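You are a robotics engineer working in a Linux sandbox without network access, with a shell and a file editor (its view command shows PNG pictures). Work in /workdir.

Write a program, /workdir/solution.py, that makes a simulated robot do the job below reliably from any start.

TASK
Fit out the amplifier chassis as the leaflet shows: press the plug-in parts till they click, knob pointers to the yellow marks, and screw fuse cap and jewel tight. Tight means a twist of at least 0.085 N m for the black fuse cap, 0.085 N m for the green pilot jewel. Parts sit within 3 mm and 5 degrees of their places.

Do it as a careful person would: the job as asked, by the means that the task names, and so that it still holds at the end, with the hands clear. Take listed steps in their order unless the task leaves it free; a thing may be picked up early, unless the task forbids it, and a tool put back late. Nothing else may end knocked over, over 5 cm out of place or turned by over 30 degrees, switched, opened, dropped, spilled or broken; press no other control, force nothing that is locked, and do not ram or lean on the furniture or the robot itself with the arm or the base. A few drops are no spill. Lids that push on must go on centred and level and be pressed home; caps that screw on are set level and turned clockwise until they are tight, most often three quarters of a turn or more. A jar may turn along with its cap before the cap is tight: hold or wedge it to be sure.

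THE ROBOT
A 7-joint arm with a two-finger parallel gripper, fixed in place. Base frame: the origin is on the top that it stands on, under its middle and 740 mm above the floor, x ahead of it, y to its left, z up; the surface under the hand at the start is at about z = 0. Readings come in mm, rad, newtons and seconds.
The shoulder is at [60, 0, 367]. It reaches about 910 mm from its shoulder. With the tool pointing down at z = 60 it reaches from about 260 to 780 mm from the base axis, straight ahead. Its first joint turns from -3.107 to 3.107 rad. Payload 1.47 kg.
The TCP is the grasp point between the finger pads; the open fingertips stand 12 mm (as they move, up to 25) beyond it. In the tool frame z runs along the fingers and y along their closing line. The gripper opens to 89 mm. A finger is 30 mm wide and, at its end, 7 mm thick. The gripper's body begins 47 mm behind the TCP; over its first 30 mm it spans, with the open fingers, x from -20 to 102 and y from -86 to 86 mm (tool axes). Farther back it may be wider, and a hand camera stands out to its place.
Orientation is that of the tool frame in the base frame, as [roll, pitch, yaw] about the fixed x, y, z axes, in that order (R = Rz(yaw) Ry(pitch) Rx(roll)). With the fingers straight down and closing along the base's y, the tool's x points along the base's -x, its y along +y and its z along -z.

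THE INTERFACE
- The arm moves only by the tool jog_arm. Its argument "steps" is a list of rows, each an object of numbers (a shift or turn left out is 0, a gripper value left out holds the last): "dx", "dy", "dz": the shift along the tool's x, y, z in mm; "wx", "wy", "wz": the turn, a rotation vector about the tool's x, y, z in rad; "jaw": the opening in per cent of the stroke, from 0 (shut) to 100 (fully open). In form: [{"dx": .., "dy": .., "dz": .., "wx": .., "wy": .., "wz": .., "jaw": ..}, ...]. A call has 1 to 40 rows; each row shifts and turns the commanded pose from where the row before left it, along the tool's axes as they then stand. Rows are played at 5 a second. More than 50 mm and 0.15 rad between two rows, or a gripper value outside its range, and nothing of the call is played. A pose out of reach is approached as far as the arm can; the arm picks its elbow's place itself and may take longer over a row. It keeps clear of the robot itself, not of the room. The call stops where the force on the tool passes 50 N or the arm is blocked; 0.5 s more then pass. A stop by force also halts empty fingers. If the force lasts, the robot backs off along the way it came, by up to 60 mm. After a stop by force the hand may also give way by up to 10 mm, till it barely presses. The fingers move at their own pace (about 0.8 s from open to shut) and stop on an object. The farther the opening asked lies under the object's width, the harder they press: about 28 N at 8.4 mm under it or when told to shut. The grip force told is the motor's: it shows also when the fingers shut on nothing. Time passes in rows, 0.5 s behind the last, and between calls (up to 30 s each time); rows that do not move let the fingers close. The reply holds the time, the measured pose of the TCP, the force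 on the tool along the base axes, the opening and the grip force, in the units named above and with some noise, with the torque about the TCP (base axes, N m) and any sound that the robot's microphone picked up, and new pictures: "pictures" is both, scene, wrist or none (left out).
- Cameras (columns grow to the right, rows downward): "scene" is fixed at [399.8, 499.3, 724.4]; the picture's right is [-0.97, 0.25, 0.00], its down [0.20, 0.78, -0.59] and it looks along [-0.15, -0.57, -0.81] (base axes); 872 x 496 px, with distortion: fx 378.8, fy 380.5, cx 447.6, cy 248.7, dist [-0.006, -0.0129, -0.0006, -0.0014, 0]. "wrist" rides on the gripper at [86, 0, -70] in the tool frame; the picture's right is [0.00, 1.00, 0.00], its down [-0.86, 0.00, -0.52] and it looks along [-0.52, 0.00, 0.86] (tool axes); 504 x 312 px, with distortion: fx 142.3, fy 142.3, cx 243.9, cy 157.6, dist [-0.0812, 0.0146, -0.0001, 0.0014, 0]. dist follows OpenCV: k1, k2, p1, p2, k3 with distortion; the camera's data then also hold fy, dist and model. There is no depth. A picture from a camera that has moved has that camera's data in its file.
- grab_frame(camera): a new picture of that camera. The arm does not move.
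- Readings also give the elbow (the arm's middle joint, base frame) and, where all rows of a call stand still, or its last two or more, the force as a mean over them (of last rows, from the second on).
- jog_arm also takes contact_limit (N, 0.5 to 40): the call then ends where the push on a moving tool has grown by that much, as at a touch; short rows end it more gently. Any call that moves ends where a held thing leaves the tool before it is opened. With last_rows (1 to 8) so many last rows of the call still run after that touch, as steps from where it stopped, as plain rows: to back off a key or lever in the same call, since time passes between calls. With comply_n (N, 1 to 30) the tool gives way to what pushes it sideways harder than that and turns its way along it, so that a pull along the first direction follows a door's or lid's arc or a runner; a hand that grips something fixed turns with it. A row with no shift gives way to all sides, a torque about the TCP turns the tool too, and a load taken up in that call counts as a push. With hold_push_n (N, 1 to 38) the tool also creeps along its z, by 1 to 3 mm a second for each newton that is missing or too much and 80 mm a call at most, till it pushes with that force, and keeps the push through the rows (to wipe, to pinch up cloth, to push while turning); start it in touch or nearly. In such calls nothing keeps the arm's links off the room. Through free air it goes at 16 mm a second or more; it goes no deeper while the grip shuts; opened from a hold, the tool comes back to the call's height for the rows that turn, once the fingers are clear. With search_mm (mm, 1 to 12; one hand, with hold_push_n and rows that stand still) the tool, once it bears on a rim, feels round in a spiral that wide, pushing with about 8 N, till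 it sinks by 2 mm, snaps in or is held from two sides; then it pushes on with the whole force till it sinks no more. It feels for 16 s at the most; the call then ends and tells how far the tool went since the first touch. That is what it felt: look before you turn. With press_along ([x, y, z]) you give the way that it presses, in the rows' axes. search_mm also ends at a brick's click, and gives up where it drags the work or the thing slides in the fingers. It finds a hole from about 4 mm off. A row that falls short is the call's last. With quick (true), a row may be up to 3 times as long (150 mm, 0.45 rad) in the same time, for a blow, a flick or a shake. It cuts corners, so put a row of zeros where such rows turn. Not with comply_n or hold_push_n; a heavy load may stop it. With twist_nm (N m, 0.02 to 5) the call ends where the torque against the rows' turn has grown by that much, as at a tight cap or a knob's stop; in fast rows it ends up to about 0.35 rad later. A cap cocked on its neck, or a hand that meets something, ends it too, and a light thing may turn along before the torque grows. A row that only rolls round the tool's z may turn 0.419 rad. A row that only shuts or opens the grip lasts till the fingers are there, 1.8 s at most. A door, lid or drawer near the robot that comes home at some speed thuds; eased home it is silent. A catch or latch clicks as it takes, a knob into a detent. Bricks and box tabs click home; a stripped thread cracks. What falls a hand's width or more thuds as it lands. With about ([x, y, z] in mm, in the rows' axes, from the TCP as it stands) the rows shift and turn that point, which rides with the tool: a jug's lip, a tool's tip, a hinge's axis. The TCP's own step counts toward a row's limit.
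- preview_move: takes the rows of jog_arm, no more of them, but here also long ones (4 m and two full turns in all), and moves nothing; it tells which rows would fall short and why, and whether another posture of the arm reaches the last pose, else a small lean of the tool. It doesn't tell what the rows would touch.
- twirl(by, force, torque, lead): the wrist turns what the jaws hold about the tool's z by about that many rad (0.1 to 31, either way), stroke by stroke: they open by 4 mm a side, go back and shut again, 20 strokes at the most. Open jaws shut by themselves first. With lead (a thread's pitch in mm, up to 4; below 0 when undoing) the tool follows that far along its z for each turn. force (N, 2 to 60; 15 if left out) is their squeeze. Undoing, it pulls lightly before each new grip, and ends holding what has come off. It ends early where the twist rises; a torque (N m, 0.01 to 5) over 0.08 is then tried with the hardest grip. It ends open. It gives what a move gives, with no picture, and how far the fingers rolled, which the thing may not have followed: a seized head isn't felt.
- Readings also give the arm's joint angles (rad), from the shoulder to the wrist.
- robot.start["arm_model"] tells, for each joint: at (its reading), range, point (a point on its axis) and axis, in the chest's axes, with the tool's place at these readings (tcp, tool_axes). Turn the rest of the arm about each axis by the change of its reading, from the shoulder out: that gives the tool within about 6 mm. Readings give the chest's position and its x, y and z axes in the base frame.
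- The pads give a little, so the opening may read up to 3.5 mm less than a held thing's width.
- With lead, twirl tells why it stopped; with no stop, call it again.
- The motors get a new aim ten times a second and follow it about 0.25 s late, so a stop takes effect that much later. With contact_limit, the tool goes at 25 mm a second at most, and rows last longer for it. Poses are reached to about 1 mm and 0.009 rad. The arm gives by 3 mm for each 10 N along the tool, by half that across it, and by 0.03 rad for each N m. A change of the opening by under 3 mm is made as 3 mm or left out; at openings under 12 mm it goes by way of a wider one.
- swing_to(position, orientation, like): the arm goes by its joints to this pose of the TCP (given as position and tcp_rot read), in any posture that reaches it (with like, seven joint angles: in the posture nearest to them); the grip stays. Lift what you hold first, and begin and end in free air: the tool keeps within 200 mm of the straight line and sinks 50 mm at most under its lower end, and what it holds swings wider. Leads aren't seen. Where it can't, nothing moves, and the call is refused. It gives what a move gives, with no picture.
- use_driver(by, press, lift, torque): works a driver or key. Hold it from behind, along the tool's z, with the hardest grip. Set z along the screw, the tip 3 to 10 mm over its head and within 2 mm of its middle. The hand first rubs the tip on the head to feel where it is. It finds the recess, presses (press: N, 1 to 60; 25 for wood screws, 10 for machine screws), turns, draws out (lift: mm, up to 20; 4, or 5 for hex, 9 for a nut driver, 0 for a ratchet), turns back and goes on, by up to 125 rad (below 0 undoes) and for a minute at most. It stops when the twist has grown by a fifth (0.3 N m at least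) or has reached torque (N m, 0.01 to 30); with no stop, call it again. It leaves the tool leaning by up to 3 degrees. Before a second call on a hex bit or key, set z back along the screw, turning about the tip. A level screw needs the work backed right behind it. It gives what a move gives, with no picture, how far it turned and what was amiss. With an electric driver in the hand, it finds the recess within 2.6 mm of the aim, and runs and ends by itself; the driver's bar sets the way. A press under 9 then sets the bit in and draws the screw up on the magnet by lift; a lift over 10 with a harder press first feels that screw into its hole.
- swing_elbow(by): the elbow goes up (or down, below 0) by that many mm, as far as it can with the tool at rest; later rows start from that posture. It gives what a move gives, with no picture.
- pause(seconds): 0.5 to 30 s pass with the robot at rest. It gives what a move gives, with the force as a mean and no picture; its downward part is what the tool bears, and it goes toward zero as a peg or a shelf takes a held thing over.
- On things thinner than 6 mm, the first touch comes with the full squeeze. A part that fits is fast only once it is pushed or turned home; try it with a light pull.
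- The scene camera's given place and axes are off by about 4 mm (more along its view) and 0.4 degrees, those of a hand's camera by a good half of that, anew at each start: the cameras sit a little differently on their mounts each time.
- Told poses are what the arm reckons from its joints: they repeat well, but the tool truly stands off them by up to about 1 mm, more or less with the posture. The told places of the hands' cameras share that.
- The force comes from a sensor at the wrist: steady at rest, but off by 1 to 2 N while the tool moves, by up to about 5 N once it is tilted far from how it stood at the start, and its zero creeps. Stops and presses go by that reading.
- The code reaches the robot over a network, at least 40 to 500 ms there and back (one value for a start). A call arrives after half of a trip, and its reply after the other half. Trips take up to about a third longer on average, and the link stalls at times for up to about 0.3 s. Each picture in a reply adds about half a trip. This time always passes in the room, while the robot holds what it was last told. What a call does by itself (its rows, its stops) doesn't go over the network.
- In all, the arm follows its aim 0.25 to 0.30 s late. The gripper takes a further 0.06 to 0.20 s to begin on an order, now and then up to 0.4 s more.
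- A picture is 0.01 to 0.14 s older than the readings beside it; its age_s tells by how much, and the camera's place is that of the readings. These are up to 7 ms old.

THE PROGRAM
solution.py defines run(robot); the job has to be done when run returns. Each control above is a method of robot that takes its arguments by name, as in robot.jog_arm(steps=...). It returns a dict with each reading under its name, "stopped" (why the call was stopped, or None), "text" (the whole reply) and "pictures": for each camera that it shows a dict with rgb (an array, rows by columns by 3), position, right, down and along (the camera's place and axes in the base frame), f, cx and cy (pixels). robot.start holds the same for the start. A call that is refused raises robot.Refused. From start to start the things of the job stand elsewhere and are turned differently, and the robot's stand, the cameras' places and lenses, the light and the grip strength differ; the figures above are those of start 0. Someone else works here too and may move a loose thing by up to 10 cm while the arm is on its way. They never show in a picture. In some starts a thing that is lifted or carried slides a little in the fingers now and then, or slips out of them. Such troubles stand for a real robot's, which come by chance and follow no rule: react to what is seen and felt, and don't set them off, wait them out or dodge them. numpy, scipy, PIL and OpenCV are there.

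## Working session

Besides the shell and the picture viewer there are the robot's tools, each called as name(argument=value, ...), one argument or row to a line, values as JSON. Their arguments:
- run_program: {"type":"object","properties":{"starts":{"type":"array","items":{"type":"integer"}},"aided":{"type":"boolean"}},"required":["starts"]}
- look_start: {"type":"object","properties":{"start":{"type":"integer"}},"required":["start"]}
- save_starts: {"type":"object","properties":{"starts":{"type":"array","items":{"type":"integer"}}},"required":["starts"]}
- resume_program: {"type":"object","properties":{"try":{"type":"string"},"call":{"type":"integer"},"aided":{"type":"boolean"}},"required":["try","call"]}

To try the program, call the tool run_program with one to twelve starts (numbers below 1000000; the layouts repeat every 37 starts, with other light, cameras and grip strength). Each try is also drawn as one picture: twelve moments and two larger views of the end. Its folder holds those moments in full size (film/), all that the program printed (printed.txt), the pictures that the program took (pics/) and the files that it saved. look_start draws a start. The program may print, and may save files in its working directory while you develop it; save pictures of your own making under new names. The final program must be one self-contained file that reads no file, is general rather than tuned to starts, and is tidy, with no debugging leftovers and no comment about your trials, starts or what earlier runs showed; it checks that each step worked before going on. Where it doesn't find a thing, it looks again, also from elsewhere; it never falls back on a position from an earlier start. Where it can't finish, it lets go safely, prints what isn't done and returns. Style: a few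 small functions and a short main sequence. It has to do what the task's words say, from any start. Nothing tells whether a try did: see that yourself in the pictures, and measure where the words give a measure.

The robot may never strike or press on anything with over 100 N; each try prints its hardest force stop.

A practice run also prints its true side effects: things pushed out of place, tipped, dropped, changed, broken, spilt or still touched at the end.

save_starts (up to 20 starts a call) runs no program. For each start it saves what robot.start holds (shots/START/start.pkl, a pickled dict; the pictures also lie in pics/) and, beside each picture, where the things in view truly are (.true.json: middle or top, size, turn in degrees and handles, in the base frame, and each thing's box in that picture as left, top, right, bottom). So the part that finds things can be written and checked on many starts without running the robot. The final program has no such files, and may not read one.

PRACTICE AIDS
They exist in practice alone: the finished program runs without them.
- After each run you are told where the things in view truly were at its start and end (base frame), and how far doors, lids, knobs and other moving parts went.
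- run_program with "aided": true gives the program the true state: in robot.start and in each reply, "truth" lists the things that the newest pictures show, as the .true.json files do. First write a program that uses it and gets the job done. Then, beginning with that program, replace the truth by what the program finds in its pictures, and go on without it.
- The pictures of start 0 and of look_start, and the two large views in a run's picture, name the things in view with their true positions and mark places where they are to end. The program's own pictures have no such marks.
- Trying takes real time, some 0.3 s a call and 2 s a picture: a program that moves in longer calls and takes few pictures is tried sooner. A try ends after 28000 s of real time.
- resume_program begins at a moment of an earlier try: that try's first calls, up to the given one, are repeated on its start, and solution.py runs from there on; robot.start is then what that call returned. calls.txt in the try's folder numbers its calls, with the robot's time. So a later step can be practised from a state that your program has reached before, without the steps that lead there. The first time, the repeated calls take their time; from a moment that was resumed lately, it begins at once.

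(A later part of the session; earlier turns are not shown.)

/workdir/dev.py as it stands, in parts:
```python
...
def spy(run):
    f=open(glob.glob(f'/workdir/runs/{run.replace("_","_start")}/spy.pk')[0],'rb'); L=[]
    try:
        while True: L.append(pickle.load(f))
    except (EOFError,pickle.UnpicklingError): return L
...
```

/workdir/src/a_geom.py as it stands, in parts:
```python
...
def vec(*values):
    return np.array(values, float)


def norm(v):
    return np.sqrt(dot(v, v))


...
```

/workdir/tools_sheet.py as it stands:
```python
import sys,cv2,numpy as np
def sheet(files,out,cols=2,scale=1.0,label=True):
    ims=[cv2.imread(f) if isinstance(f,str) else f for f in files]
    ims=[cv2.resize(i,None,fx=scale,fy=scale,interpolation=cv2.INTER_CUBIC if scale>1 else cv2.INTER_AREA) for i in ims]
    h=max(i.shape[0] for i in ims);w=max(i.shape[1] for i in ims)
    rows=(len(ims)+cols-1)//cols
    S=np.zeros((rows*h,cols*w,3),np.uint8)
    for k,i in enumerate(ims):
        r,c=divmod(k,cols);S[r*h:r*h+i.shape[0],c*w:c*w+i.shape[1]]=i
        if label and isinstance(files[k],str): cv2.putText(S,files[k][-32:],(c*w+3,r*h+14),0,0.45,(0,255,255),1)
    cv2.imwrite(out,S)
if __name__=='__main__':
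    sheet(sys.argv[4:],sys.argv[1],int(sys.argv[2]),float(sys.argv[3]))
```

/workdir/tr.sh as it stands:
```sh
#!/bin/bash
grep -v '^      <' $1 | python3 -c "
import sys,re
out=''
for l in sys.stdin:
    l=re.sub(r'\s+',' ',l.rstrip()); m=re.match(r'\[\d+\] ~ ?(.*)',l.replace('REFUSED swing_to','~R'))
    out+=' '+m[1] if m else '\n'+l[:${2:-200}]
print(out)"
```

run_program(
  starts=[74,75,76,77,78,79,81,82,83,84,85],
  aided=true,
)

```text
start 74: the program ran to its end; ended at 3167 s after 1618 calls; force stops 0; side effects: none; picture: runs/031_start74/film.png
truly, at the start (base frame, mm): amplifier chassis middle [365.0, 27.0, 51.0], turned -136.0 degrees; blue filter capacitor middle [212.0, -226.0, 49.0], turned -74.0 degrees; blue filter capacitor middle [137.0, -250.0, 49.0], turned 139.0 degrees; white cartridge fuse middle [158.0, -120.0, 21.0], turned -135.0 degrees; black-based output valve middle [289.0, -251.0, 53.0], turned -135.0 degrees; black-based output valve middle [249.0, -291.0, 53.0], turned -135.0 degrees; brown-based rectifier valve middle [113.0, -371.0, 18.0], turned 167.0 degrees; preamp valve middle [833.0, 123.0, 11.0], turned -180.0 degrees; screening can middle [786.0, 172.0, 14.0], turned -55.0 degrees; preamp valve middle [642.0, 192.0, 41.0], turned -135.0 degrees; screening can middle [667.0, 164.0, 32.0], turned 175.0 degrees; preamp valve middle [602.0, 152.0, 41.0], turned -135.0 degrees; screening can middle [651.0, 89.0, 32.0], turned -162.0 degrees; cream pointer knob middle [639.0, 276.0, 28.0], turned -100.0 degrees; cream pointer knob middle [543.0, 174.0, 28.0], turned 95.0 degrees; cream pointer knob middle [556.0, 401.0, 10.0], turned -133.0 degrees
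truly, at the end (base frame, mm): amplifier chassis middle [366.0, 27.0, 51.0], turned -136.0 degrees; blue filter capacitor middle [346.0, 15.0, 83.0], turned 6.0 degrees; blue filter capacitor middle [300.0, -30.0, 83.0], turned -142.0 degrees; black-based output valve middle [412.0, -17.0, 100.0], turned -87.0 degrees; black-based output valve middle [459.0, 29.0, 100.0], turned -57.0 degrees; brown-based rectifier valve middle [364.0, -64.0, 103.0], turned -76.0 degrees; preamp valve middle [833.0, 123.0, 11.0], turned -180.0 degrees; screening can middle [396.0, 60.0, 84.0], turned 96.0 degrees; screening can middle [435.0, 99.0, 84.0], turned -161.0 degrees; screening can middle [474.0, 137.0, 84.0], turned 166.0 degrees; cream pointer knob middle [428.0, 185.0, 65.0], turned -132.0 degrees; cream pointer knob middle [349.0, 108.0, 65.0], turned -136.0 degrees; cream pointer knob middle [388.0, 147.0, 65.0], turned -138.0 degrees; cream pointer knob middle [309.0, 70.0, 65.0], turned -135.0 degrees; red link plug middle [248.0, -71.0, 66.0], turned -116.0 degrees; black fuse cap middle [206.0, -28.0, 75.0], turned -36.0 degrees
Trouble with the preamp valve: the hand can't get at the preamp valve.
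Trouble with the preamp valve: the hand can't get at the preamp valve.
Trouble with the preamp valve: the hand can't get at the preamp valve.
Trouble with the preamp valve: the hand can't get at the preamp valve.
Trouble with the preamp valve: the hand can't get at the preamp valve.
Trouble with the screening can: the screening can is not where it was seen.
Trouble with the screening can: something is in the way on the table.
Trouble with the screening can: the screening can is not where it was seen.
Trouble with the pilot bulb: the pilot bulb is not where it was seen.
Trouble with the knob: the knob can't be made out.
Trouble with the knob: the knob has moved.
Trouble with the knob: the knob has moved.
The chassis is fitted out.

start 75: the program ran to its end; ended at 3627 s after 1726 calls; force stops 0; side effects: none; picture: runs/031_start75/film.png
truly, at the start (base frame, mm): amplifier chassis middle [258.0, 82.0, 51.0], turned -93.0 degrees; blue filter capacitor middle [318.0, -173.0, 49.0], turned -90.0 degrees; blue filter capacitor middle [399.0, -357.0, 31.0], turned -90.0 degrees; white cartridge fuse middle [197.0, -173.0, 21.0], turned -90.0 degrees; black-based output valve middle [382.0, -173.0, 53.0], turned -90.0 degrees; black-based output valve middle [382.0, -230.0, 53.0], turned -90.0 degrees; brown-based rectifier valve middle [297.0, -400.0, 18.0], turned -113.0 degrees; preamp valve middle [464.0, 467.0, 10.0], turned 57.0 degrees; screening can middle [440.0, 422.0, 14.0], turned 167.0 degrees; preamp valve middle [318.0, 390.0, 41.0], turned -90.0 degrees; screening can middle [382.0, 390.0, 50.0], turned -90.0 degrees; preamp valve middle [318.0, 333.0, 41.0], turned -90.0 degrees; screening can middle [382.0, 333.0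, 50.0], turned -90.0 degrees; cream pointer knob middle [257.0, 447.0, 28.0], turned -55.0 degrees; cream pointer knob middle [276.0, 310.0, 28.0], turned -82.0 degrees; cream pointer knob middle [130.0, 374.0, 10.0], turned 134.0 degrees
truly, at the end (base frame, mm): amplifier chassis middle [258.0, 82.0, 51.0], turned -93.0 degrees; blue filter capacitor middle [252.0, 60.0, 83.0], turned -145.0 degrees; blue filter capacitor middle [247.0, -5.0, 83.0], turned 48.0 degrees; black-based output valve middle [325.0, 146.0, 100.0], turned -41.0 degrees; black-based output valve middle [322.0, 81.0, 100.0], turned -40.0 degrees; brown-based rectifier valve middle [318.0, 14.0, 103.0], turned 40.0 degrees; preamp valve middle [257.0, 127.0, 83.0], turned 176.0 degrees; screening can middle [89.0, 532.0, 32.0], turned -15.0 degrees; screening can middle [260.0, 182.0, 84.0], turned -87.0 degrees; screening can middle [263.0, 237.0, 84.0], turned -117.0 degrees; cream pointer knob middle [196.0, 240.0, 65.0], turned -92.0 degrees; cream pointer knob middle [193.0, 186.0, 65.0], turned -93.0 degrees; cream pointer knob middle [187.0, 76.0, 65.0], turned -93.0 degrees; cream pointer knob middle [190.0, 131.0, 65.0], turned -93.0 degrees; red link plug middle [237.0, -69.0, 66.0], turned -71.0 degrees; black fuse cap middle [177.0, -66.0, 75.0], turned 25.0 degrees
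Trouble with the screening can: the screening can is not where it was seen.
Trouble with the screening can: the screening can is not where it was seen.
Trouble with the screening can: the screening can is not where it was seen.
Trouble with the screening can: the screening can is not where it was seen.
Trouble with the screening can: no screening can is to be seen.
Trouble with the jewel: the jewel jams.
Trouble with the jewel: the fingers met something at the jewel.
Trouble with the jewel: the jewel jams.
Trouble with the jewel: no jewel is to be seen.
Trouble with the jewel: the arm stopped in row 5: the held thing left the tool; the commanded pose is now the measured one.
Trouble with the knob: the fingers met something at the knob.
The chassis is fitted out.

start 76: the program ran to its end; ended at 3620 s after 1819 calls; force stops 0; side effects: none; picture: runs/031_start76/film.png
truly, at the start (base frame, mm): amplifier chassis middle [318.0, -64.0, 51.0], turned -135.0 degrees; blue filter capacitor middle [189.0, -261.0, 49.0], turned 54.0 degrees; blue filter capacitor middle [95.0, -461.0, 31.0], turned 17.0 degrees; black-based output valve middle [218.0, -322.0, 53.0], turned -135.0 degrees; black-based output valve middle [178.0, -362.0, 53.0], turned -135.0 degrees; brown-based rectifier valve middle [-5.0, -405.0, 18.0], turned -24.0 degrees; preamp valve middle [755.0, 109.0, 11.0], turned -94.0 degrees; screening can middle [657.0, 144.0, 32.0], turned 108.0 degrees; preamp valve middle [571.0, 122.0, 41.0], turned -135.0 degrees; screening can middle [614.0, 103.0, 32.0], turned 94.0 degrees; preamp valve middle [496.0, 52.0, 11.0], turned 133.0 degrees; screening can middle [553.0, 5.0, 28.0], turned -151.0 degrees; cream pointer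 knob middle [569.0, 205.0, 28.0], turned -100.0 degrees; cream pointer knob middle [488.0, 124.0, 28.0], turned -155.0 degrees; cream pointer knob middle [499.0, 231.0, 28.0], turned -29.0 degrees; cream pointer knob middle [399.0, 206.0, 10.0], turned -25.0 degrees
truly, at the end (base frame, mm): amplifier chassis middle [318.0, -64.0, 51.0], turned -135.0 degrees; blue filter capacitor middle [299.0, -76.0, 83.0], turned -151.0 degrees; blue filter capacitor middle [253.0, -122.0, 83.0], turned -67.0 degrees; black-based output valve middle [412.0, -61.0, 100.0], turned -117.0 degrees; black-based output valve middle [366.0, -107.0, 100.0], turned -86.0 degrees; brown-based rectifier valve middle [318.0, -154.0, 103.0], turned -125.0 degrees; preamp valve middle [387.0, 9.0, 83.0], turned 24.0 degrees; screening can middle [348.0, -30.0, 84.0], turned -87.0 degrees; screening can middle [423.0, 313.0, 32.0], turned 145.0 degrees; screening can middle [426.0, 48.0, 84.0], turned -101.0 degrees; cream pointer knob middle [378.0, 96.0, 65.0], turned -138.0 degrees; cream pointer knob middle [262.0, -21.0, 65.0], turned -136.0 degrees; cream pointer knob middle [339.0, 57.0, 65.0], turned -134.0 degrees; cream pointer knob middle [300.0, 18.0, 65.0], turned -136.0 degrees; red link plug middle [202.0, -163.0, 67.0], turned -147.0 degrees; black fuse cap middle [160.0, -120.0, 75.0], turned 169.0 degrees
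Trouble with the screening can: the screening can is not where it was seen.
Trouble with the screening can: the screening can is not where it was seen.
Trouble with the screening can: no screening can is to be seen.
Trouble with the screening can: the screening can is not where it was seen.
Trouble with the screening can: something is in the way on the table.
Trouble with the screening can: the screening can is not where it was seen.
Trouble with the screening can: the screening can is not where it was seen.
Trouble with the screening can: the screening can is not where it was seen.
Trouble with the screening can: the screening can is not where it was seen.
Trouble with the fuse cap: the fuse cap has moved.
The chassis is fitted out.

start 77: the program ran to its end; ended at 3216 s after 1640 calls; force stops 0; side effects: none; picture: runs/031_start77/film.png
truly, at the start (base frame, mm): amplifier chassis middle [346.0, -110.0, 51.0], turned -133.0 degrees; blue filter capacitor middle [174.0, -263.0, 49.0], turned -97.0 degrees; blue filter capacitor middle [78.0, -451.0, 31.0], turned -57.0 degrees; white cartridge fuse middle [88.0, -191.0, 21.0], turned -135.0 degrees; black-based output valve middle [218.0, -322.0, 53.0], turned -135.0 degrees; black-based output valve middle [178.0, -362.0, 53.0], turned -135.0 degrees; brown-based rectifier valve middle [138.0, -402.0, 56.0], turned -135.0 degrees; preamp valve middle [612.0, 162.0, 41.0], turned -135.0 degrees; screening can middle [675.0, 174.0, 14.0], turned 65.0 degrees; preamp valve middle [571.0, 122.0, 41.0], turned -135.0 degrees; screening can middle [601.0, 88.0, 32.0], turned 6.0 degrees; preamp valve middle [531.0, 81.0, 41.0], turned -135.0 degrees; screening can middle [576.0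, 36.0, 50.0], turned -135.0 degrees; cream pointer knob middle [569.0, 205.0, 28.0], turned -100.0 degrees; cream pointer knob middle [488.0, 124.0, 28.0], turned -155.0 degrees; cream pointer knob middle [530.0, 309.0, 10.0], turned 97.0 degrees
truly, at the end (base frame, mm): amplifier chassis middle [345.0, -110.0, 51.0], turned -133.0 degrees; blue filter capacitor middle [282.0, -170.0, 83.0], turned -78.0 degrees; blue filter capacitor middle [327.0, -122.0, 83.0], turned 22.0 degrees; black-based output valve middle [394.0, -151.0, 100.0], turned -131.0 degrees; black-based output valve middle [439.0, -104.0, 100.0], turned -159.0 degrees; brown-based rectifier valve middle [348.0, -200.0, 103.0], turned -101.0 degrees; screening can middle [37.0, -480.0, 32.0], turned 21.0 degrees; preamp valve middle [374.0, -75.0, 83.0], turned -131.0 degrees; screening can middle [412.0, -35.0, 84.0], turned -69.0 degrees; screening can middle [450.0, 5.0, 84.0], turned -70.0 degrees; cream pointer knob middle [288.0, -69.0, 65.0], turned -136.0 degrees; cream pointer knob middle [401.0, 51.0, 65.0], turned -133.0 degrees; cream pointer knob middle [363.0, 11.0, 65.0], turned -133.0 degrees; cream pointer knob middle [325.0, -29.0, 65.0], turned -133.0 degrees; red link plug middle [232.0, -212.0, 66.0], turned -131.0 degrees; black fuse cap middle [189.0, -171.0, 75.0], turned 72.0 degrees
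Trouble with the screening can: the screening can is not where it was seen.
Trouble with the screening can: the screening can is not where it was seen.
Trouble with the screening can: no screening can is to be seen.
Trouble with the screening can: the screening can is not where it was seen.
Trouble with the screening can: no screening can is to be seen.
Trouble with the fuse cap: the arm fell short.
Trouble with the fuse cap: something is in the way on the table.
Trouble with the fuse cap: something is in the way on the table.
Trouble with the pilot bulb: the pilot bulb is not where it was seen.
Trouble with the jewel: the arm stopped in row 4: the held thing left the tool; the commanded pose is now the measured one.
Trouble with the jewel: the jewel is not where it was seen.
Trouble with the jewel: no jewel is to be seen.
Trouble with the jewel: no jewel is to be seen.
Trouble with the jewel: the jewel is not where it was seen.
Trouble with the knob: the knob has moved.
The chassis is fitted out.

start 78: the program ran to its end; ended at 3556 s after 1829 calls; force stops 0; side effects: link plug on the floor; picture: runs/031_start78/film.png
truly, at the start (base frame, mm): amplifier chassis middle [270.0, 280.0, 51.0], turned -90.0 degrees; blue filter capacitor middle [325.0, 39.0, 49.0], turned 28.0 degrees; blue filter capacitor middle [384.0, -170.0, 31.0], turned -90.0 degrees; black-based output valve middle [413.0, 104.0, 16.0], turned -78.0 degrees; black-based output valve middle [382.0, -30.0, 53.0], turned -90.0 degrees; brown-based rectifier valve middle [382.0, -87.0, 56.0], turned -90.0 degrees; preamp valve middle [431.0, 585.0, 11.0], turned 90.0 degrees; screening can middle [431.0, 717.0, 14.0], turned 11.0 degrees; preamp valve middle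 [331.0, 487.0, 11.0], turned -16.0 degrees; screening can middle [382.0, 590.0, 50.0], turned -90.0 degrees; preamp valve middle [318.0, 533.0, 41.0], turned -90.0 degrees; screening can middle [382.0, 533.0, 50.0], turned -90.0 degrees; cream pointer knob middle [257.0, 647.0, 28.0], turned -55.0 degrees; cream pointer knob middle [225.0, 508.0, 28.0], turned -161.0 degrees; cream pointer knob middle [142.0, 645.0, 10.0], turned -121.0 degrees; cream pointer knob middle [104.0, 576.0, 12.0], turned 98.0 degrees
truly, at the end (base frame, mm): amplifier chassis middle [270.0, 280.0, 51.0], turned -90.0 degrees; blue filter capacitor middle [264.0, 258.0, 83.0], turned -150.0 degrees; blue filter capacitor middle [265.0, 193.0, 83.0], turned -26.0 degrees; black-based output valve middle [334.0, 348.0, 100.0], turned -37.0 degrees; black-based output valve middle [334.0, 283.0, 100.0], turned -54.0 degrees; brown-based rectifier valve middle [334.0, 216.0, 103.0], turned 124.0 degrees; screening can middle [267.0, 325.0, 84.0], turned 13.0 degrees; screening can middle [267.0, 435.0, 84.0], turned -89.0 degrees; screening can middle [267.0, 380.0, 84.0], turned -131.0 degrees; cream pointer knob middle [200.0, 325.0, 65.0], turned -90.0 degrees; cream pointer knob middle [200.0, 380.0, 65.0], turned -91.0 degrees; cream pointer knob middle [200.0, 435.0, 65.0], turned -88.0 degrees; cream pointer knob middle [200.0, 270.0, 65.0], turned -89.0 degrees; black fuse cap middle [198.0, 128.0, 75.0], turned -64.0 degrees; green pilot jewel middle [200.0, 195.0, 75.0], turned 18.0 degrees; large valve block middle [290.0, -30.0, 9.0], turned -90.0 degrees
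Trouble with the output valve: the output valve can't be made out.
Trouble with the screening can: the screening can is not where it was seen.
Trouble with the screening can: the screening can is not where it was seen.
Trouble with the link plug: the link plug doesn't enter its socket.
Trouble with the link plug: the link plug doesn't enter its socket.
Trouble with the link plug: the link plug doesn't enter its socket.
Trouble with the link plug: the arm the held thing left the tool; the commanded pose is now the measured one.
Trouble with the link plug: the link plug is not where it was seen.
Trouble with the jewel: the arm stopped in row 4: the held thing left the tool; the commanded pose is now the measured one.
Trouble with the jewel: the jewel can't be made out.
Trouble with the jewel: the jewel is not where it was seen.
Trouble with the jewel: the jewel is not where it was seen.
Trouble with the jewel: no jewel is to be seen.
Trouble with the knob: the arm stopped in row 6: the held thing left the tool; the commanded pose is now the measured one.
The chassis is fitted out.

start 79: the program ran to its end; ended at 3975 s after 2176 calls; force stops 1, the hardest at 50 N; side effects: none; picture: runs/031_start79/film.png
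truly, at the start (base frame, mm): amplifier chassis middle [270.0, 180.0, 51.0], turned -90.0 degrees; blue filter capacitor middle [332.0, -125.0, 49.0], turned 143.0 degrees; blue filter capacitor middle [251.0, -200.0, 49.0], turned 61.0 degrees; white cartridge fuse middle [197.0, -73.0, 21.0], turned -90.0 degrees; black-based output valve middle [413.0, 1.0, 16.0], turned -67.0 degrees; black-based output valve middle [382.0, -130.0, 53.0], turned -90.0 degrees; brown-based rectifier valve middle [399.0, -243.0, 18.0], turned -121.0 degrees; preamp valve middle [454.0, 506.0, 11.0], turned -147.0 degrees; screening can middle [449.0, 610.0, 14.0], turned 41.0 degrees; preamp valve middle [318.0, 490.0, 41.0], turned -90.0 degrees; screening can middle [382.0, 490.0, 50.0], turned -90.0 degrees; preamp valve middle [347.0, 390.0, 11.0], turned -11.0 degrees; screening can middle [403.0, 408.0, 32.0], turned 73.0 degrees; cream pointer knob middle [257.0, 547.0, 28.0], turned -55.0 degrees; cream pointer knob middle [244.0, 422.0, 28.0], turned 104.0 degrees; cream pointer knob middle [114.0, 550.0, 12.0], turned -10.0 degrees
truly, at the end (base frame, mm): amplifier chassis middle [270.0, 180.0, 51.0], turned -90.0 degrees; blue filter capacitor middle [264.0, 158.0, 83.0], turned -152.0 degrees; blue filter capacitor middle [264.0, 93.0, 83.0], turned 126.0 degrees; black-based output valve middle [59.0, 321.0, 16.0], turned -18.0 degrees; black-based output valve middle [334.0, 248.0, 100.0], turned 124.0 degrees; brown-based rectifier valve middle [334.0, 116.0, 103.0], turned -78.0 degrees; preamp valve middle [267.0, 280.0, 83.0], turned 171.0 degrees; screening can middle [75.0, 400.0, 32.0], turned 45.0 degrees; screening can middle [267.0, 335.0, 84.0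], turned -71.0 degrees; preamp valve middle [267.0, 225.0, 83.0], turned 155.0 degrees; screening can middle [424.0, -317.0, 32.0], turned 107.0 degrees; cream pointer knob middle [200.0, 335.0, 65.0], turned -89.0 degrees; cream pointer knob middle [200.0, 280.0, 65.0], turned -91.0 degrees; cream pointer knob middle [200.0, 170.0, 65.0], turned -90.0 degrees; cream pointer knob middle [200.0, 225.0, 65.0], turned -89.0 degrees; red link plug middle [258.0, 28.0, 66.0], turned -56.0 degrees
Trouble with the output valve: the output valve is not where it was seen.
Trouble with the output valve: no output valve is to be seen.
Trouble with the output valve: no output valve is to be seen.
Trouble with the output valve: no output valve is to be seen.
Trouble with the output valve: no output valve is to be seen.
Trouble with the preamp valve: the preamp valve has moved.
Trouble with the preamp valve: the arm stopped in row 6: the force on the tool passed its limit at 50 N (the readings are from after the stop); the commanded pose is now the measured one.
Trouble with the screening can: the screening can is not where it was seen.
Trouble with the screening can: the screening can is not where it was seen.
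Trouble with the screening can: the screening can is not where it was seen.
Trouble with the screening can: the screening can is not where it was seen.
Trouble with the screening can: the screening can is not where it was seen.
Trouble with the screening can: the screening can is not where it was seen.
Trouble with the screening can: the screening can is not where it was seen.
Trouble with the screening can: the fingers met something at the screening can.
Trouble with the screening can: the screening can is not where it was seen.
Trouble with the screening can: the screening can is not where it was seen.
Trouble with the fuse cap: the arm fell short.
Trouble with the fuse cap: the fingers met something at the fuse cap.
Trouble with the fuse cap: the fingers met something at the fuse cap.
The chassis is fitted out.

start 81: the program ran to its end; ended at 4289 s after 2226 calls; force stops 4, the hardest at 65 N; side effects: none; picture: runs/031_start81/film.png
truly, at the start (base frame, mm): amplifier chassis middle [270.0, 280.0, 51.0], turned -90.0 degrees; blue filter capacitor middle [396.0, 35.0, 49.0], turned 96.0 degrees; blue filter capacitor middle [327.0, -134.0, 31.0], turned 169.0 degrees; black-based output valve middle [413.0, 88.0, 16.0], turned 128.0 degrees; black-based output valve middle [382.0, -30.0, 53.0], turned -90.0 degrees; brown-based rectifier valve middle [394.0, -196.0, 18.0], turned -121.0 degrees; preamp valve middle [329.0, 726.0, 11.0], turned 150.0 degrees; screening can middle [390.0, 733.0, 14.0], turned -65.0 degrees; preamp valve middle [318.0, 590.0, 41.0], turned -90.0 degrees; screening can middle [382.0, 590.0, 50.0], turned -90.0 degrees; preamp valve middle [318.0, 533.0, 41.0], turned -90.0 degrees; screening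 can middle [382.0, 533.0, 50.0], turned -90.0 degrees; cream pointer knob middle [257.0, 647.0, 28.0], turned -55.0 degrees; cream pointer knob middle [257.0, 533.0, 28.0], turned -110.0 degrees; cream pointer knob middle [139.0, 637.0, 10.0], turned -7.0 degrees; cream pointer knob middle [133.0, 578.0, 12.0], turned -127.0 degrees
truly, at the end (base frame, mm): amplifier chassis middle [270.0, 280.0, 51.0], turned -90.0 degrees; blue filter capacitor middle [265.0, 258.0, 83.0], turned 159.0 degrees; blue filter capacitor middle [265.0, 194.0, 83.0], turned -68.0 degrees; black-based output valve middle [78.0, 538.0, 16.0], turned -173.0 degrees; black-based output valve middle [334.0, 348.0, 100.0], turned 109.0 degrees; brown-based rectifier valve middle [334.0, 216.0, 103.0], turned -32.0 degrees; preamp valve middle [267.0, 325.0, 83.0], turned -37.0 degrees; screening can middle [360.0, -218.0, 32.0], turned -39.0 degrees; screening can middle [267.0, 380.0, 84.0], turned -86.0 degrees; screening can middle [267.0, 435.0, 84.0], turned -86.0 degrees; cream pointer knob middle [200.0, 435.0, 65.0], turned -90.0 degrees; cream pointer knob middle [200.0, 325.0, 65.0], turned -91.0 degrees; cream pointer knob middle [200.0, 380.0, 65.0], turned -90.0 degrees; cream pointer knob middle [200.0, 270.0, 65.0], turned -90.0 degrees; red link plug middle [258.0, 128.0, 66.0], turned -39.0 degrees; black fuse cap middle [197.0, 128.0, 75.0], turned -83.0 degrees
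Trouble with the output valve: the output valve is not where it was seen.
Trouble with the output valve: no output valve is to be seen.
Trouble with the output valve: no output valve is to be seen.
Trouble with the output valve: no output valve is to be seen.
Trouble with the output valve: no output valve is to be seen.
Trouble with the preamp valve: the preamp valve is not where it was seen.
Trouble with the preamp valve: something is in the way on the table.
Trouble with the preamp valve: the preamp valve has moved.
Trouble with the preamp valve: the arm stopped in row 7: the force on the tool passed its limit at 50 N (the readings are from after the stop); the commanded pose is now the measured one.
Trouble with the preamp valve: the arm stopped in row 3: the force on the tool passed its limit at 57 N (the readings are from after the stop); the commanded pose is now the measured one.
Trouble with the screening can: the arm fell short.
Trouble with the screening can: the screening can is not where it was seen.
Trouble with the screening can: the screening can is not where it was seen.
Trouble with the screening can: the screening can is not where it was seen.
Trouble with the screening can: no screening can is to be seen.
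Trouble with the knob: the arm stopped in row 7: the force on the tool passed its limit at 65 N (the readings are from after the stop); the commanded pose is now the measured one.
Trouble with the knob: the arm stopped in row 2: the force on the tool passed its limit at 58 N (the readings are from after the stop); the commanded pose is now the measured one.
Trouble with the knob: the fingers met something at the knob.
The chassis is fitted out.

start 82: the program ran to its end; ended at 2442 s after 1237 calls; force stops 0; side effects: none; picture: runs/031_start82/film.png
truly, at the start (base frame, mm): amplifier chassis middle [292.0, 72.0, 51.0], turned -95.0 degrees; blue filter capacitor middle [314.0, -221.0, 49.0], turned 134.0 degrees; blue filter capacitor middle [257.0, -362.0, 31.0], turned 42.0 degrees; white cartridge fuse middle [197.0, -173.0, 21.0], turned -90.0 degrees; black-based output valve middle [382.0, -173.0, 53.0], turned -90.0 degrees; black-based output valve middle [382.0, -230.0, 53.0], turned -90.0 degrees; brown-based rectifier valve middle [393.0, -353.0, 18.0], turned -103.0 degrees; preamp valve middle [342.0, 494.0, 11.0], turned -12.0 degrees; screening can middle [464.0, 395.0, 14.0], turned -31.0 degrees; preamp valve middle [318.0, 390.0, 41.0], turned -90.0 degrees; screening can middle [382.0, 390.0, 50.0], turned -90.0 degrees; preamp valve middle [318.0, 333.0, 41.0], turned -90.0 degrees; screening can middle [382.0, 333.0, 50.0], turned -90.0 degrees; cream pointer knob middle [257.0, 447.0, 28.0], turned -55.0 degrees; cream pointer knob middle [253.0, 309.0, 28.0], turned -73.0 degrees; cream pointer knob middle [115.0, 404.0, 10.0], turned 175.0 degrees
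truly, at the end (base frame, mm): amplifier chassis middle [290.0, 73.0, 51.0], turned -96.0 degrees; blue filter capacitor middle [283.0, 52.0, 83.0], turned -42.0 degrees; blue filter capacitor middle [277.0, -13.0, 83.0], turned -15.0 degrees; black-based output valve middle [361.0, 134.0, 100.0], turned -41.0 degrees; black-based output valve middle [354.0, 69.0, 100.0], turned -41.0 degrees; brown-based rectifier valve middle [347.0, 3.0, 103.0], turned -79.0 degrees; screening can middle [292.0, 118.0, 84.0], turned 25.0 degrees; screening can middle [302.0, 227.0, 84.0], turned -61.0 degrees; screening can middle [297.0, 172.0, 84.0], turned -86.0 degrees; cream pointer knob middle [236.0, 234.0, 65.0], turned -95.0 degrees; cream pointer knob middle [220.0, 70.0, 65.0], turned -95.0 degrees; cream pointer knob middle [230.0, 179.0, 65.0], turned -95.0 degrees; cream pointer knob middle [225.0, 124.0, 65.0], turned -81.0 degrees; red link plug middle [263.0, -77.0, 66.0], turned -72.0 degrees; black fuse cap middle [204.0, -71.0, 75.0], turned 157.0 degrees; green pilot jewel middle [212.0, -5.0, 72.0], turned 176.0 degrees
Trouble with the preamp valve: the preamp valve has moved.
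The chassis is fitted out.

start 83: the program ran to its end; ended at 4553 s after 2098 calls; force stops 1, the hardest at 78 N; side effects: none; picture: runs/031_start83/film.png
truly, at the start (base frame, mm): amplifier chassis middle [270.0, 180.0, 51.0], turned -90.0 degrees; blue filter capacitor middle [335.0, -149.0, 49.0], turned 90.0 degrees; blue filter capacitor middle [388.0, -258.0, 31.0], turned -41.0 degrees; white cartridge fuse middle [197.0, -73.0, 21.0], turned -90.0 degrees; black-based output valve middle [382.0, -73.0, 53.0], turned -90.0 degrees; black-based output valve middle [382.0, -130.0, 53.0], turned -90.0 degrees; brown-based rectifier valve middle [285.0, -278.0, 18.0], turned -95.0 degrees; preamp valve middle [413.0, 612.0, 11.0], turned 31.0 degrees; screening can middle [465.0, 542.0, 14.0], turned 0.0 degrees; preamp valve middle [318.0, 490.0, 41.0], turned -90.0 degrees; screening can middle [334.0, 386.0, 14.0], turned -90.0 degrees; preamp valve middle [400.0, 379.0, 11.0], turned -140.0 degrees; screening can middle [391.0, 449.0, 32.0], turned -163.0 degrees; cream pointer knob middle [257.0, 547.0, 28.0], turned -55.0 degrees; cream pointer knob middle [171.0, 412.0, 28.0], turned 97.0 degrees; cream pointer knob middle [115.0, 566.0, 10.0], turned -13.0 degrees
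truly, at the end (base frame, mm): amplifier chassis middle [270.0, 180.0, 51.0], turned -90.0 degrees; screening can middle [267.0, 335.0, 84.0], turned 64.0 degrees; screening can middle [334.0, 386.0, 14.0], turned -90.0 degrees; preamp valve middle [400.0, 379.0, 11.0], turned -140.0 degrees; screening can middle [422.0, -322.0, 32.0], turned -105.0 degrees; cream pointer knob middle [257.0, 547.0, 28.0], turned -55.0 degrees; cream pointer knob middle [171.0, 412.0, 28.0], turned 97.0 degrees; cream pointer knob middle [115.0, 566.0, 10.0], turned -13.0 degrees; cream pointer knob middle [132.0, 505.0, 10.0], turned -43.0 degrees; black fuse cap middle [198.0, 28.0, 75.0], turned 28.0 degrees; green pilot jewel middle [200.0, 95.0, 72.0], turned -55.0 degrees; small valve block middle [290.0, 490.0, 9.0], turned -90.0 degrees
Trouble with the output valve: the output valve doesn't enter its socket.
Trouble with the output valve: the output valve is not where it was seen.
Trouble with the output valve: the output valve is not where it was seen.
Trouble with the output valve: the output valve is not where it was seen.
Trouble with the output valve: the output valve is not where it was seen.
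Trouble with the output valve: no output valve is to be seen.
Trouble with the preamp valve: the fingers didn't get the preamp valve.
Trouble with the preamp valve: the fingers didn't get the preamp valve.
Trouble with the preamp valve: the fingers didn't get the preamp valve.
Trouble with the preamp valve: the output valve is not where it was seen.
Trouble with the preamp valve: the fingers didn't get the preamp valve.
Trouble with the screening can: the screening can is not where it was seen.
Trouble with the screening can: the screening can is not where it was seen.
Trouble with the screening can: the screening can is not where it was seen.
Trouble with the screening can: the screening can is not where it was seen.
Trouble with the screening can: the screening can is not where it was seen.
Trouble with the screening can: the screening can is not where it was seen.
Trouble with the screening can: the screening can is not where it was seen.
Trouble with the screening can: the screening can can't be made out.
Trouble with the screening can: the screening can is not where it was seen.
Trouble with the screening can: the screening can is not where it was seen.
Trouble with the screening can: the screening can is not where it was seen.
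Trouble with the fuse cap: the arm stopped in row 2: the force on the tool passed its limit at 78 N (the readings are from after the stop); the commanded pose is now the measured one.
Trouble with the fuse cap: the fuse cap doesn't enter its socket.
Trouble with the pilot bulb: the pilot bulb is not where it was seen.
Trouble with the pilot bulb: the pilot bulb is not where it was seen.
Trouble with the jewel: the jewel doesn't enter its socket.
LIMIT

start 84: the program ran to its end; ended at 3729 s after 1712 calls; force stops 0; side effects: pointer knob is still touched; picture: runs/031_start84/film.png
truly, at the start (base frame, mm): amplifier chassis middle [245.0, 175.0, 51.0], turned -95.0 degrees; blue filter capacitor middle [307.0, -126.0, 49.0], turned 53.0 degrees; blue filter capacitor middle [409.0, -252.0, 31.0], turned 121.0 degrees; white cartridge fuse middle [197.0, -73.0, 21.0], turned -90.0 degrees; black-based output valve middle [382.0, -73.0, 53.0], turned -90.0 degrees; black-based output valve middle [382.0, -130.0, 53.0], turned -90.0 degrees; brown-based rectifier valve middle [272.0, -298.0, 18.0], turned -19.0 degrees; preamp valve middle [443.0, 605.0, 11.0], turned 31.0 degrees; screening can middle [385.0, 631.0, 14.0], turned 32.0 degrees; preamp valve middle [318.0, 490.0, 41.0], turned -90.0 degrees; screening can middle [382.0, 490.0, 50.0], turned -90.0 degrees; preamp valve middle [318.0, 433.0, 41.0], turned -90.0 degrees; screening can middle [422.0, 391.0, 14.0], turned -48.0 degrees; cream pointer knob middle [257.0, 547.0, 28.0], turned -55.0 degrees; cream pointer knob middle [177.0, 408.0, 28.0], turned -30.0 degrees; cream pointer knob middle [101.0, 444.0, 10.0], turned -49.0 degrees
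truly, at the end (base frame, mm): amplifier chassis middle [245.0, 175.0, 51.0], turned -95.0 degrees; blue filter capacitor middle [238.0, 153.0, 83.0], turned 177.0 degrees; blue filter capacitor middle [233.0, 89.0, 83.0], turned -115.0 degrees; black-based output valve middle [314.0, 238.0, 100.0], turned 20.0 degrees; black-based output valve middle [309.0, 173.0, 100.0], turned -25.0 degrees; brown-based rectifier valve middle [303.0, 106.0, 103.0], turned 55.0 degrees; screening can middle [246.0, 220.0, 84.0], turned -116.0 degrees; screening can middle [255.0, 330.0, 84.0], turned -116.0 degrees; screening can middle [250.0, 275.0, 84.0], turned 179.0 degrees; cream pointer knob middle [188.0, 336.0, 65.0], turned -82.0 degrees; cream pointer knob middle [184.0, 281.0, 66.0], turned -94.0 degrees; cream pointer knob middle [103.0, 435.0, 10.0], turned -49.0 degrees; cream pointer knob middle [215.0, 629.0, 12.0], turned -92.0 degrees; red link plug middle [220.0, 25.0, 67.0], turned 3.0 degrees; small valve block middle [290.0, 490.0, 9.0], turned -90.0 degrees; amplifier leaflet middle [580.0, 180.0, 133.0], turned -90.0 degrees
Trouble with the screening can: the screening can is not where it was seen.
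Trouble with the screening can: something is in the way on the table.
Trouble with the screening can: something is in the way on the table.
Trouble with the pilot bulb: the pilot bulb is not where it was seen.
Trouble with the jewel: the jewel doesn't enter its socket.
LIMIT

start 85: the program ran to its end; ended at 2989 s after 1358 calls; force stops 0; side effects: none; picture: runs/031_start85/film.png
truly, at the start (base frame, mm): amplifier chassis middle [270.0, 230.0, 51.0], turned -90.0 degrees; blue filter capacitor middle [336.0, -48.0, 49.0], turned 167.0 degrees; blue filter capacitor middle [354.0, -236.0, 31.0], turned -14.0 degrees; white cartridge fuse middle [197.0, -23.0, 21.0], turned -90.0 degrees; black-based output valve middle [382.0, -23.0, 53.0], turned -90.0 degrees; black-based output valve middle [382.0, -80.0, 53.0], turned -90.0 degrees; brown-based rectifier valve middle [257.0, -238.0, 18.0], turned -164.0 degrees; preamp valve middle [431.0, 575.0, 11.0], turned -97.0 degrees; screening can middle [419.0, 671.0, 14.0], turned 61.0 degrees; preamp valve middle [318.0, 540.0, 41.0], turned -90.0 degrees; screening can middle [392.0, 462.0, 32.0], turned 76.0 degrees; preamp valve middle [318.0, 483.0, 41.0], turned -90.0 degrees; screening can middle [405.0, 403.0, 14.0], turned -31.0 degrees; cream pointer knob middle [257.0, 597.0, 28.0], turned -55.0 degrees; cream pointer knob middle [256.0, 457.0, 28.0], turned -80.0 degrees; cream pointer knob middle [153.0, 514.0, 12.0], turned 86.0 degrees
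truly, at the end (base frame, mm): amplifier chassis middle [270.0, 230.0, 51.0], turned -90.0 degrees; blue filter capacitor middle [264.0, 208.0, 83.0], turned -131.0 degrees; blue filter capacitor middle [265.0, 142.0, 83.0], turned -70.0 degrees; black-based output valve middle [334.0, 233.0, 100.0], turned -12.0 degrees; black-based output valve middle [334.0, 298.0, 100.0], turned -25.0 degrees; brown-based rectifier valve middle [334.0, 166.0, 103.0], turned -38.0 degrees; screening can middle [267.0, 330.0, 84.0], turned 115.0 degrees; screening can middle [267.0, 385.0, 84.0], turned -59.0 degrees; screening can middle [267.0, 275.0, 84.0], turned -60.0 degrees; cream pointer knob middle [200.0, 385.0, 65.0], turned -87.0 degrees; cream pointer knob middle [200.0, 275.0, 65.0], turned -90.0 degrees; cream pointer knob middle [200.0, 220.0, 65.0], turned -91.0 degrees; cream pointer knob middle [200.0, 330.0, 65.0], turned -91.0 degrees; red link plug middle [258.0, 78.0, 66.0], turned -56.0 degrees; black fuse cap middle [198.0, 78.0, 75.0], turned -161.0 degrees; green pilot jewel middle [200.0, 145.0, 72.0], turned 174.0 degrees
Trouble with the link plug: there is no free way for the arm.
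The chassis is fitted out.
```

```bash
cd /workdir; export OMP_NUM_THREADS=1 OPENBLAS_NUM_THREADS=1; sort -n /tmp/a2; grep -h " end " runs/031_*/trace.txt | cut -c1-60 | tr '\n' ';'; python3 - <<'E'
from dev import *
L=spy('031_79'); k=0
for i,n,a,r in L:
    if n=='grab_frame':
        k+=1
        if k in(30,200):
            for t in r['truth']: print({a:b for a,b in t.items()})
            print()
print(k)
E
```

```text
14 75s prea:90:inf/6.3endt0r-90
15 163s fuse:L-7P-7 fcap:L-7P-7S-7
16 103s fuse:L-7P-7 fcap:L-7P-7S-7
17 102s prea:90:inf/6.8endt0r-90 fuse:L-7P-7 fcap:L-7P-7S-7
18 184s fuse:L-7P-7 fcap:L-7P-7S-7 pilo:L-22P-14 jewe:L-14P-14S-14(-0.7) knob:99:inf/6.9l150t51r-99P-7S-7
19 95s
20 88s
21 76s fuse:L-7 pilo:L-7
22 99s fuse:L-7 pilo:L-7
23 96s fuse:L-7P-7 fcap:L-7P-7S-7
24 201s fuse:L-14P-14 fcap:L-14P-14S-22 pilo:L-14P-7 jewe:L-7P-7S-7
25 69s
26 105s fuse:L-7P-7 fcap:L-7P-7S-7
27 125s prea:90:inf/7.8endt0r-90 fuse:L-7P-7 fcap:L-7P-7S-7
28 72s fuse:L-7 pilo:L-7
29 79s fcap:L-7P-7S-7
30 67s prea:90:inf/inf fcap:S-0(-0.7)
31 68s prea:90:inf/6.1l75t15r90 fuse:L-7 pilo:L-7
32 78s
33 97s fuse:L-7P-7 fcap:L-7P-7S-7 pilo:L-7
34 97s fuse:L-7P-7 fcap:L-7P-7S-7
36 64s
[1618] end 59 min, cpu 196 s, rss 359 MB;[1726] end 68 min, cpu 363 s, rss 354 MB;[1819] end 65 min, cpu 215 s, rss 376 MB;[1640] end 58 min, cpu 199 s, rss 322 MB;[1829] end 66 min, cpu 222 s, rss 474 MB;[2176] end 69 min, cpu 341 s, rss 359 MB;[2226] end 76 min, cpu 326 s, rss 354 MB;[1237] end 51 min, cpu 143 s, rss 351 MB;[2098] end 80 min, cpu 334 s, rss 362 MB;[1712] end 80 min, cpu 189 s, rss 748 MB;[1358] end 59 min, cpu 171 s, rss 327 MB;{'name': 'amplifier chassis', 'centre': [270.0, 180.0, 51.0], 'size': [380.0, 200.0, 102.0], 'yaw': -90.0, 'tilt': 0, 'foot_top_z': [0.0, 102.0]}
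{'name': 'blue filter capacitor', 'centre': [332.0, -125.0, 49.0], 'size': [30.0, 30.0, 62.0], 'yaw': 143.0, 'tilt': 0, 'foot_top_z': [18.0, 80.0]}
{'name': 'blue filter capacitor', 'centre': [251.0, -200.0, 49.0], 'size': [30.0, 30.0, 62.0], 'yaw': 61.0, 'tilt': 0, 'foot_top_z': [18.0, 80.0]}
{'name': 'white cartridge fuse', 'centre': [197.0, -73.0, 21.0], 'size': [6.0, 6.0, 32.0], 'yaw': -90.0, 'tilt': 0, 'foot_top_z': [5.0, 37.0]}
{'name': 'black-based output valve', 'centre': [77.0, 379.0, 47.0], 'size': [32.0, 32.0, 93.0], 'yaw': 30.0, 'tilt': 0, 'foot_top_z': [0.0, 93.0]}
{'name': 'black-based output valve', 'centre': [334.0, 248.0, 100.0], 'size': [32.0, 32.0, 93.0], 'yaw': 125.0, 'tilt': 0, 'foot_top_z': [54.0, 147.0]}
{'name': 'brown-based rectifier valve', 'centre': [399.0, -243.0, 18.0], 'size': [38.0, 38.0, 99.0], 'yaw': -121.0, 'tilt': 86, 'foot_top_z': [-6.0, 43.0]}
{'name': 'preamp valve', 'centre': [454.0, 506.0, 11.0], 'size': [21.0, 21.0, 59.0], 'yaw': -147.0, 'tilt': 90, 'foot_top_z': [0.0, 21.0]}
{'name': 'screening can', 'centre': [449.0, 610.0, 14.0], 'size': [29.0, 29.0, 64.0], 'yaw': 41.0, 'tilt': 90, 'foot_top_z': [-5.0, 33.0]}
{'name': 'preamp valve', 'centre': [318.0, 490.0, 41.0], 'size': [21.0, 21.0, 59.0], 'yaw': -90.0, 'tilt': 0, 'foot_top_z': [11.0, 70.0]}
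{'name': 'screening can', 'centre': [382.0, 490.0, 50.0], 'size': [29.0, 29.0, 64.0], 'yaw': -90.0, 'tilt': 0, 'foot_top_z': [18.0, 82.0]}
{'name': 'screening can', 'centre': [403.0, 408.0, 32.0], 'size': [29.0, 29.0, 64.0], 'yaw': 73.0, 'tilt': 90, 'foot_top_z': [18.0, 47.0]}
{'name': 'cream pointer knob', 'centre': [257.0, 547.0, 28.0], 'size': [28.0, 28.0, 19.0], 'yaw': -55.0, 'tilt': 0, 'foot_top_z': [18.0, 37.0]}
{'name': 'cream pointer knob', 'centre': [244.0, 422.0, 28.0], 'size': [28.0, 28.0, 19.0], 'yaw': 104.0, 'tilt': 0, 'foot_top_z': [18.0, 37.0]}
{'name': 'cream pointer knob', 'centre': [114.0, 550.0, 12.0], 'size': [28.0, 28.0, 19.0], 'yaw': -10.0, 'tilt': 99, 'foot_top_z': [-8.0, 31.0]}
{'name': 'cream pointer knob', 'centre': [115.0, 505.0, 10.0], 'size': [28.0, 28.0, 19.0], 'yaw': 71.0, 'tilt': 0, 'foot_top_z': [0.0, 19.0]}

{'name': 'amplifier chassis', 'centre': [270.0, 180.0, 51.0], 'size': [380.0, 200.0, 102.0], 'yaw': -90.0, 'tilt': 0, 'foot_top_z': [0.0, 102.0]}
{'name': 'blue filter capacitor', 'centre': [264.0, 158.0, 83.0], 'size': [30.0, 30.0, 62.0], 'yaw': -152.0, 'tilt': 0, 'foot_top_z': [52.0, 114.0]}
{'name': 'blue filter capacitor', 'centre': [264.0, 93.0, 83.0], 'size': [30.0, 30.0, 62.0], 'yaw': 126.0, 'tilt': 0, 'foot_top_z': [52.0, 114.0]}
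{'name': 'white cartridge fuse', 'centre': [197.0, -73.0, 21.0], 'size': [6.0, 6.0, 32.0], 'yaw': -90.0, 'tilt': 0, 'foot_top_z': [5.0, 37.0]}
{'name': 'black-based output valve', 'centre': [59.0, 321.0, 16.0], 'size': [32.0, 32.0, 93.0], 'yaw': -18.0, 'tilt': 90, 'foot_top_z': [-7.0, 39.0]}
{'name': 'black-based output valve', 'centre': [334.0, 248.0, 100.0], 'size': [32.0, 32.0, 93.0], 'yaw': 125.0, 'tilt': 0, 'foot_top_z': [54.0, 147.0]}
{'name': 'brown-based rectifier valve', 'centre': [334.0, 116.0, 103.0], 'size': [38.0, 38.0, 99.0], 'yaw': -78.0, 'tilt': 1, 'foot_top_z': [53.0, 153.0]}
{'name': 'preamp valve', 'centre': [267.0, 280.0, 83.0], 'size': [21.0, 21.0, 59.0], 'yaw': 171.0, 'tilt': 0, 'foot_top_z': [54.0, 113.0]}
{'name': 'screening can', 'centre': [80.0, 400.0, 32.0], 'size': [29.0, 29.0, 64.0], 'yaw': 45.0, 'tilt': 0, 'foot_top_z': [0.0, 64.0]}
{'name': 'preamp valve', 'centre': [267.0, 335.0, 83.0], 'size': [21.0, 21.0, 59.0], 'yaw': -87.0, 'tilt': 0, 'foot_top_z': [53.0, 112.0]}
{'name': 'screening can', 'centre': [267.0, 335.0, 84.0], 'size': [29.0, 29.0, 64.0], 'yaw': -71.0, 'tilt': 0, 'foot_top_z': [52.0, 116.0]}
{'name': 'screening can', 'centre': [421.0, -318.0, 32.0], 'size': [29.0, 29.0, 64.0], 'yaw': 105.0, 'tilt': 0, 'foot_top_z': [0.0, 64.0]}
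{'name': 'cream pointer knob', 'centre': [257.0, 548.0, 28.0], 'size': [28.0, 28.0, 19.0], 'yaw': -55.0, 'tilt': 0, 'foot_top_z': [18.0, 37.0]}
{'name': 'cream pointer knob', 'centre': [245.0, 423.0, 28.0], 'size': [28.0, 28.0, 19.0], 'yaw': 105.0, 'tilt': 0, 'foot_top_z': [18.0, 37.0]}
{'name': 'cream pointer knob', 'centre': [114.0, 550.0, 12.0], 'size': [28.0, 28.0, 19.0], 'yaw': -10.0, 'tilt': 99, 'foot_top_z': [-8.0, 31.0]}
{'name': 'cream pointer knob', 'centre': [115.0, 505.0, 10.0], 'size': [28.0, 28.0, 19.0], 'yaw': 71.0, 'tilt': 0, 'foot_top_z': [0.0, 19.0]}

416
```

```bash
cd /workdir; export OMP_NUM_THREADS=1 OPENBLAS_NUM_THREADS=1; cat > tl.py <<'E'
from dev import *
L=spy(sys.argv[1]); name=sys.argv[2]; a,b=(int(x) for x in (sys.argv[3:5] or (0,9999))); seen={}
for i,n,g,r in L:
    if n in('grab_frame','start'):
        for t in r.get('truth',[]):
            if t['name'].endswith(name):
                k=next((k for k in seen if norm(vec(*k[:3])-t['centre'])<2.1 and abs(k[3]-t['tilt'])<3),(*t['centre'],t['tilt'])); seen.setdefault(k,[]).append(i)
for k,v in seen.items():
    if v[-1]>=a and v[0]<=b: print([int(x) for x in k],f'{v[0]}-{v[-1]} n{len(v)}')
E
./tr.sh runs/031_start79/trace.txt 230 | head -16; python3 tl.py 031_79 'output valve'; ./tr.sh runs/031_start81/trace.txt 230 | head -14; python3 tl.py 031_81 'output valve'
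```

```text
[0] fit [output valve (-68, 65)]
[49] survey [268.58, 181.01, 4.717] [0.87, 0.9, 0.45] 19
[57] examine <output valve [ 381.8 -128.7 52.5] up s0.64 v1.4>
[57] take <output valve [ 381.8 -128.7 52.5] up s0.64 v1.4> (lean -0 w31.4 o44 s0.0 h55 r0.9) [ 381.8 -128.7 85.6] tilt0 insert R R sh0.0 T8.9 search 3 [ 0.8 -0.8 -4.1] -0.3/15 snap -3.5/12
[84] fit [output valve (-3, 65)]
[90] examine <output valve [413. 1. 16.] [0.38, -0.93, 0.0] s0.30 v1.3>
[90] take <output valve [413. 1. 16.] [0.38, -0.93, 0.0] s0.30 v1.3> (lean 62 w32.0 o44 s-5.0 h39 r0.5) [414.6 -3. 32.7] tilt28
[99] put <output valve [ 77.8 380.2 46.5] up s1.00 v0.0> (lean 62 w32.0 o44 s-5.0 h39 r0.5) [ 92.2 388.6 50.8] tilt62 T0.4
[113] !! examine the output valve is not where it was seen retreat
[164] survey [268.753, 181.145, 4.717] [0.86, 0.91, 0.38] 17
[164] !! fetch no output valve is to be seen
[215] survey [268.633, 181.05, 4.716] [0.87, 0.91, 0.41] 17
[215] !! fetch no output valve is to be seen
[266] survey [268.602, 181.254, 4.716] [0.88, 0.92, 0.41] 17 retreat
[316] survey [268.747, 181.313, 4.716] [0.88, 0.91, 0.39] 17
[413, 1, 16, 90] 0-94 n25
[382, -130, 53, 0] 0-62 n21
[333, 249, 143, 0] 75-75 n1
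[334, 248, 100, 0] 87-2164 n395
[77, 379, 47, 0] 110-725 n142
[59, 322, 16, 90] 739-2164 n250

[0] fit [output valve (-68, 65)] R R R R R R R R retreat
[65] survey [269.254, 281.064, 4.712] [0.93, 0.92, 0.39] 19
[72] examine <output valve [382.4 -30.5 52.5] up s0.64 v1.0>
[72] take <output valve [382.4 -30.5 52.5] up s0.64 v1.0> (lean -0 w31.4 o44 s0.0 h55 r0.9) [382.4 -30.5 85.6] tilt0 insert R R R R sh0.0 T9.9 search 3 [-0.5 0. -3.7] -0.2/13 -0.9/19 snap -4.4/19
[105] fit [output valve (-3, 65)]
[111] examine <output valve [413.5 88. 16. ] [0.64, -0.77, 0.0] s0.36 v1.0>
[111] take <output valve [413.5 88. 16. ] [0.64, -0.77, 0.0] s0.36 v1.0> (lean 90 w32.0 o44 s-5.0 h39 r1.2) [408.9 93.5 35.6] tilt0
[121] put <output valve [ 79.3 481.1 16. ] [-0.5, 0.87, 0.0] s1.00 v0.0> (lean 90 w32.0 o44 s-5.0 h39 r1.2) [ 83. 474.9 35.6] tilt0 T1.2
[133] examine <output valve [ 85.2 480.3 16. ] [0.5, -0.86, 0.0] s0.17 v1.5>
[133] take <output valve [ 85.2 480.3 16. ] [0.5, -0.86, 0.0] s0.17 v1.5> (lean -54 w32.0 o44 s2.5 h39 r0.6) [ 88.8 474.1 33.4] tilt36
[143] put <output valve [ 79.3 481.1 46.5] up s1.00 v0.0> (lean -54 w32.0 o44 s2.5 h39 r0.6) [ 64.3 489.8 53.7] tilt54 R R T1.2
[160] !! examine the output valve is not where it was seen retreat retreat
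[213] survey [269.189, 281.267, 4.711] [0.92, 0.91, 0.38] 17
[413, 88, 16, 90] 0-115 n25
[382, -30, 53, 0] 0-77 n21
[335, 349, 142, 0] 94-94 n1
[334, 348, 100, 0] 108-2211 n385
[84, 481, 16, 90] 130-138 n3
[81, 482, 47, 0] 157-2002 n333
[78, 543, 16, 90] 2025-2090 n19
[78, 540, 16, 90] 2107-2211 n27
```

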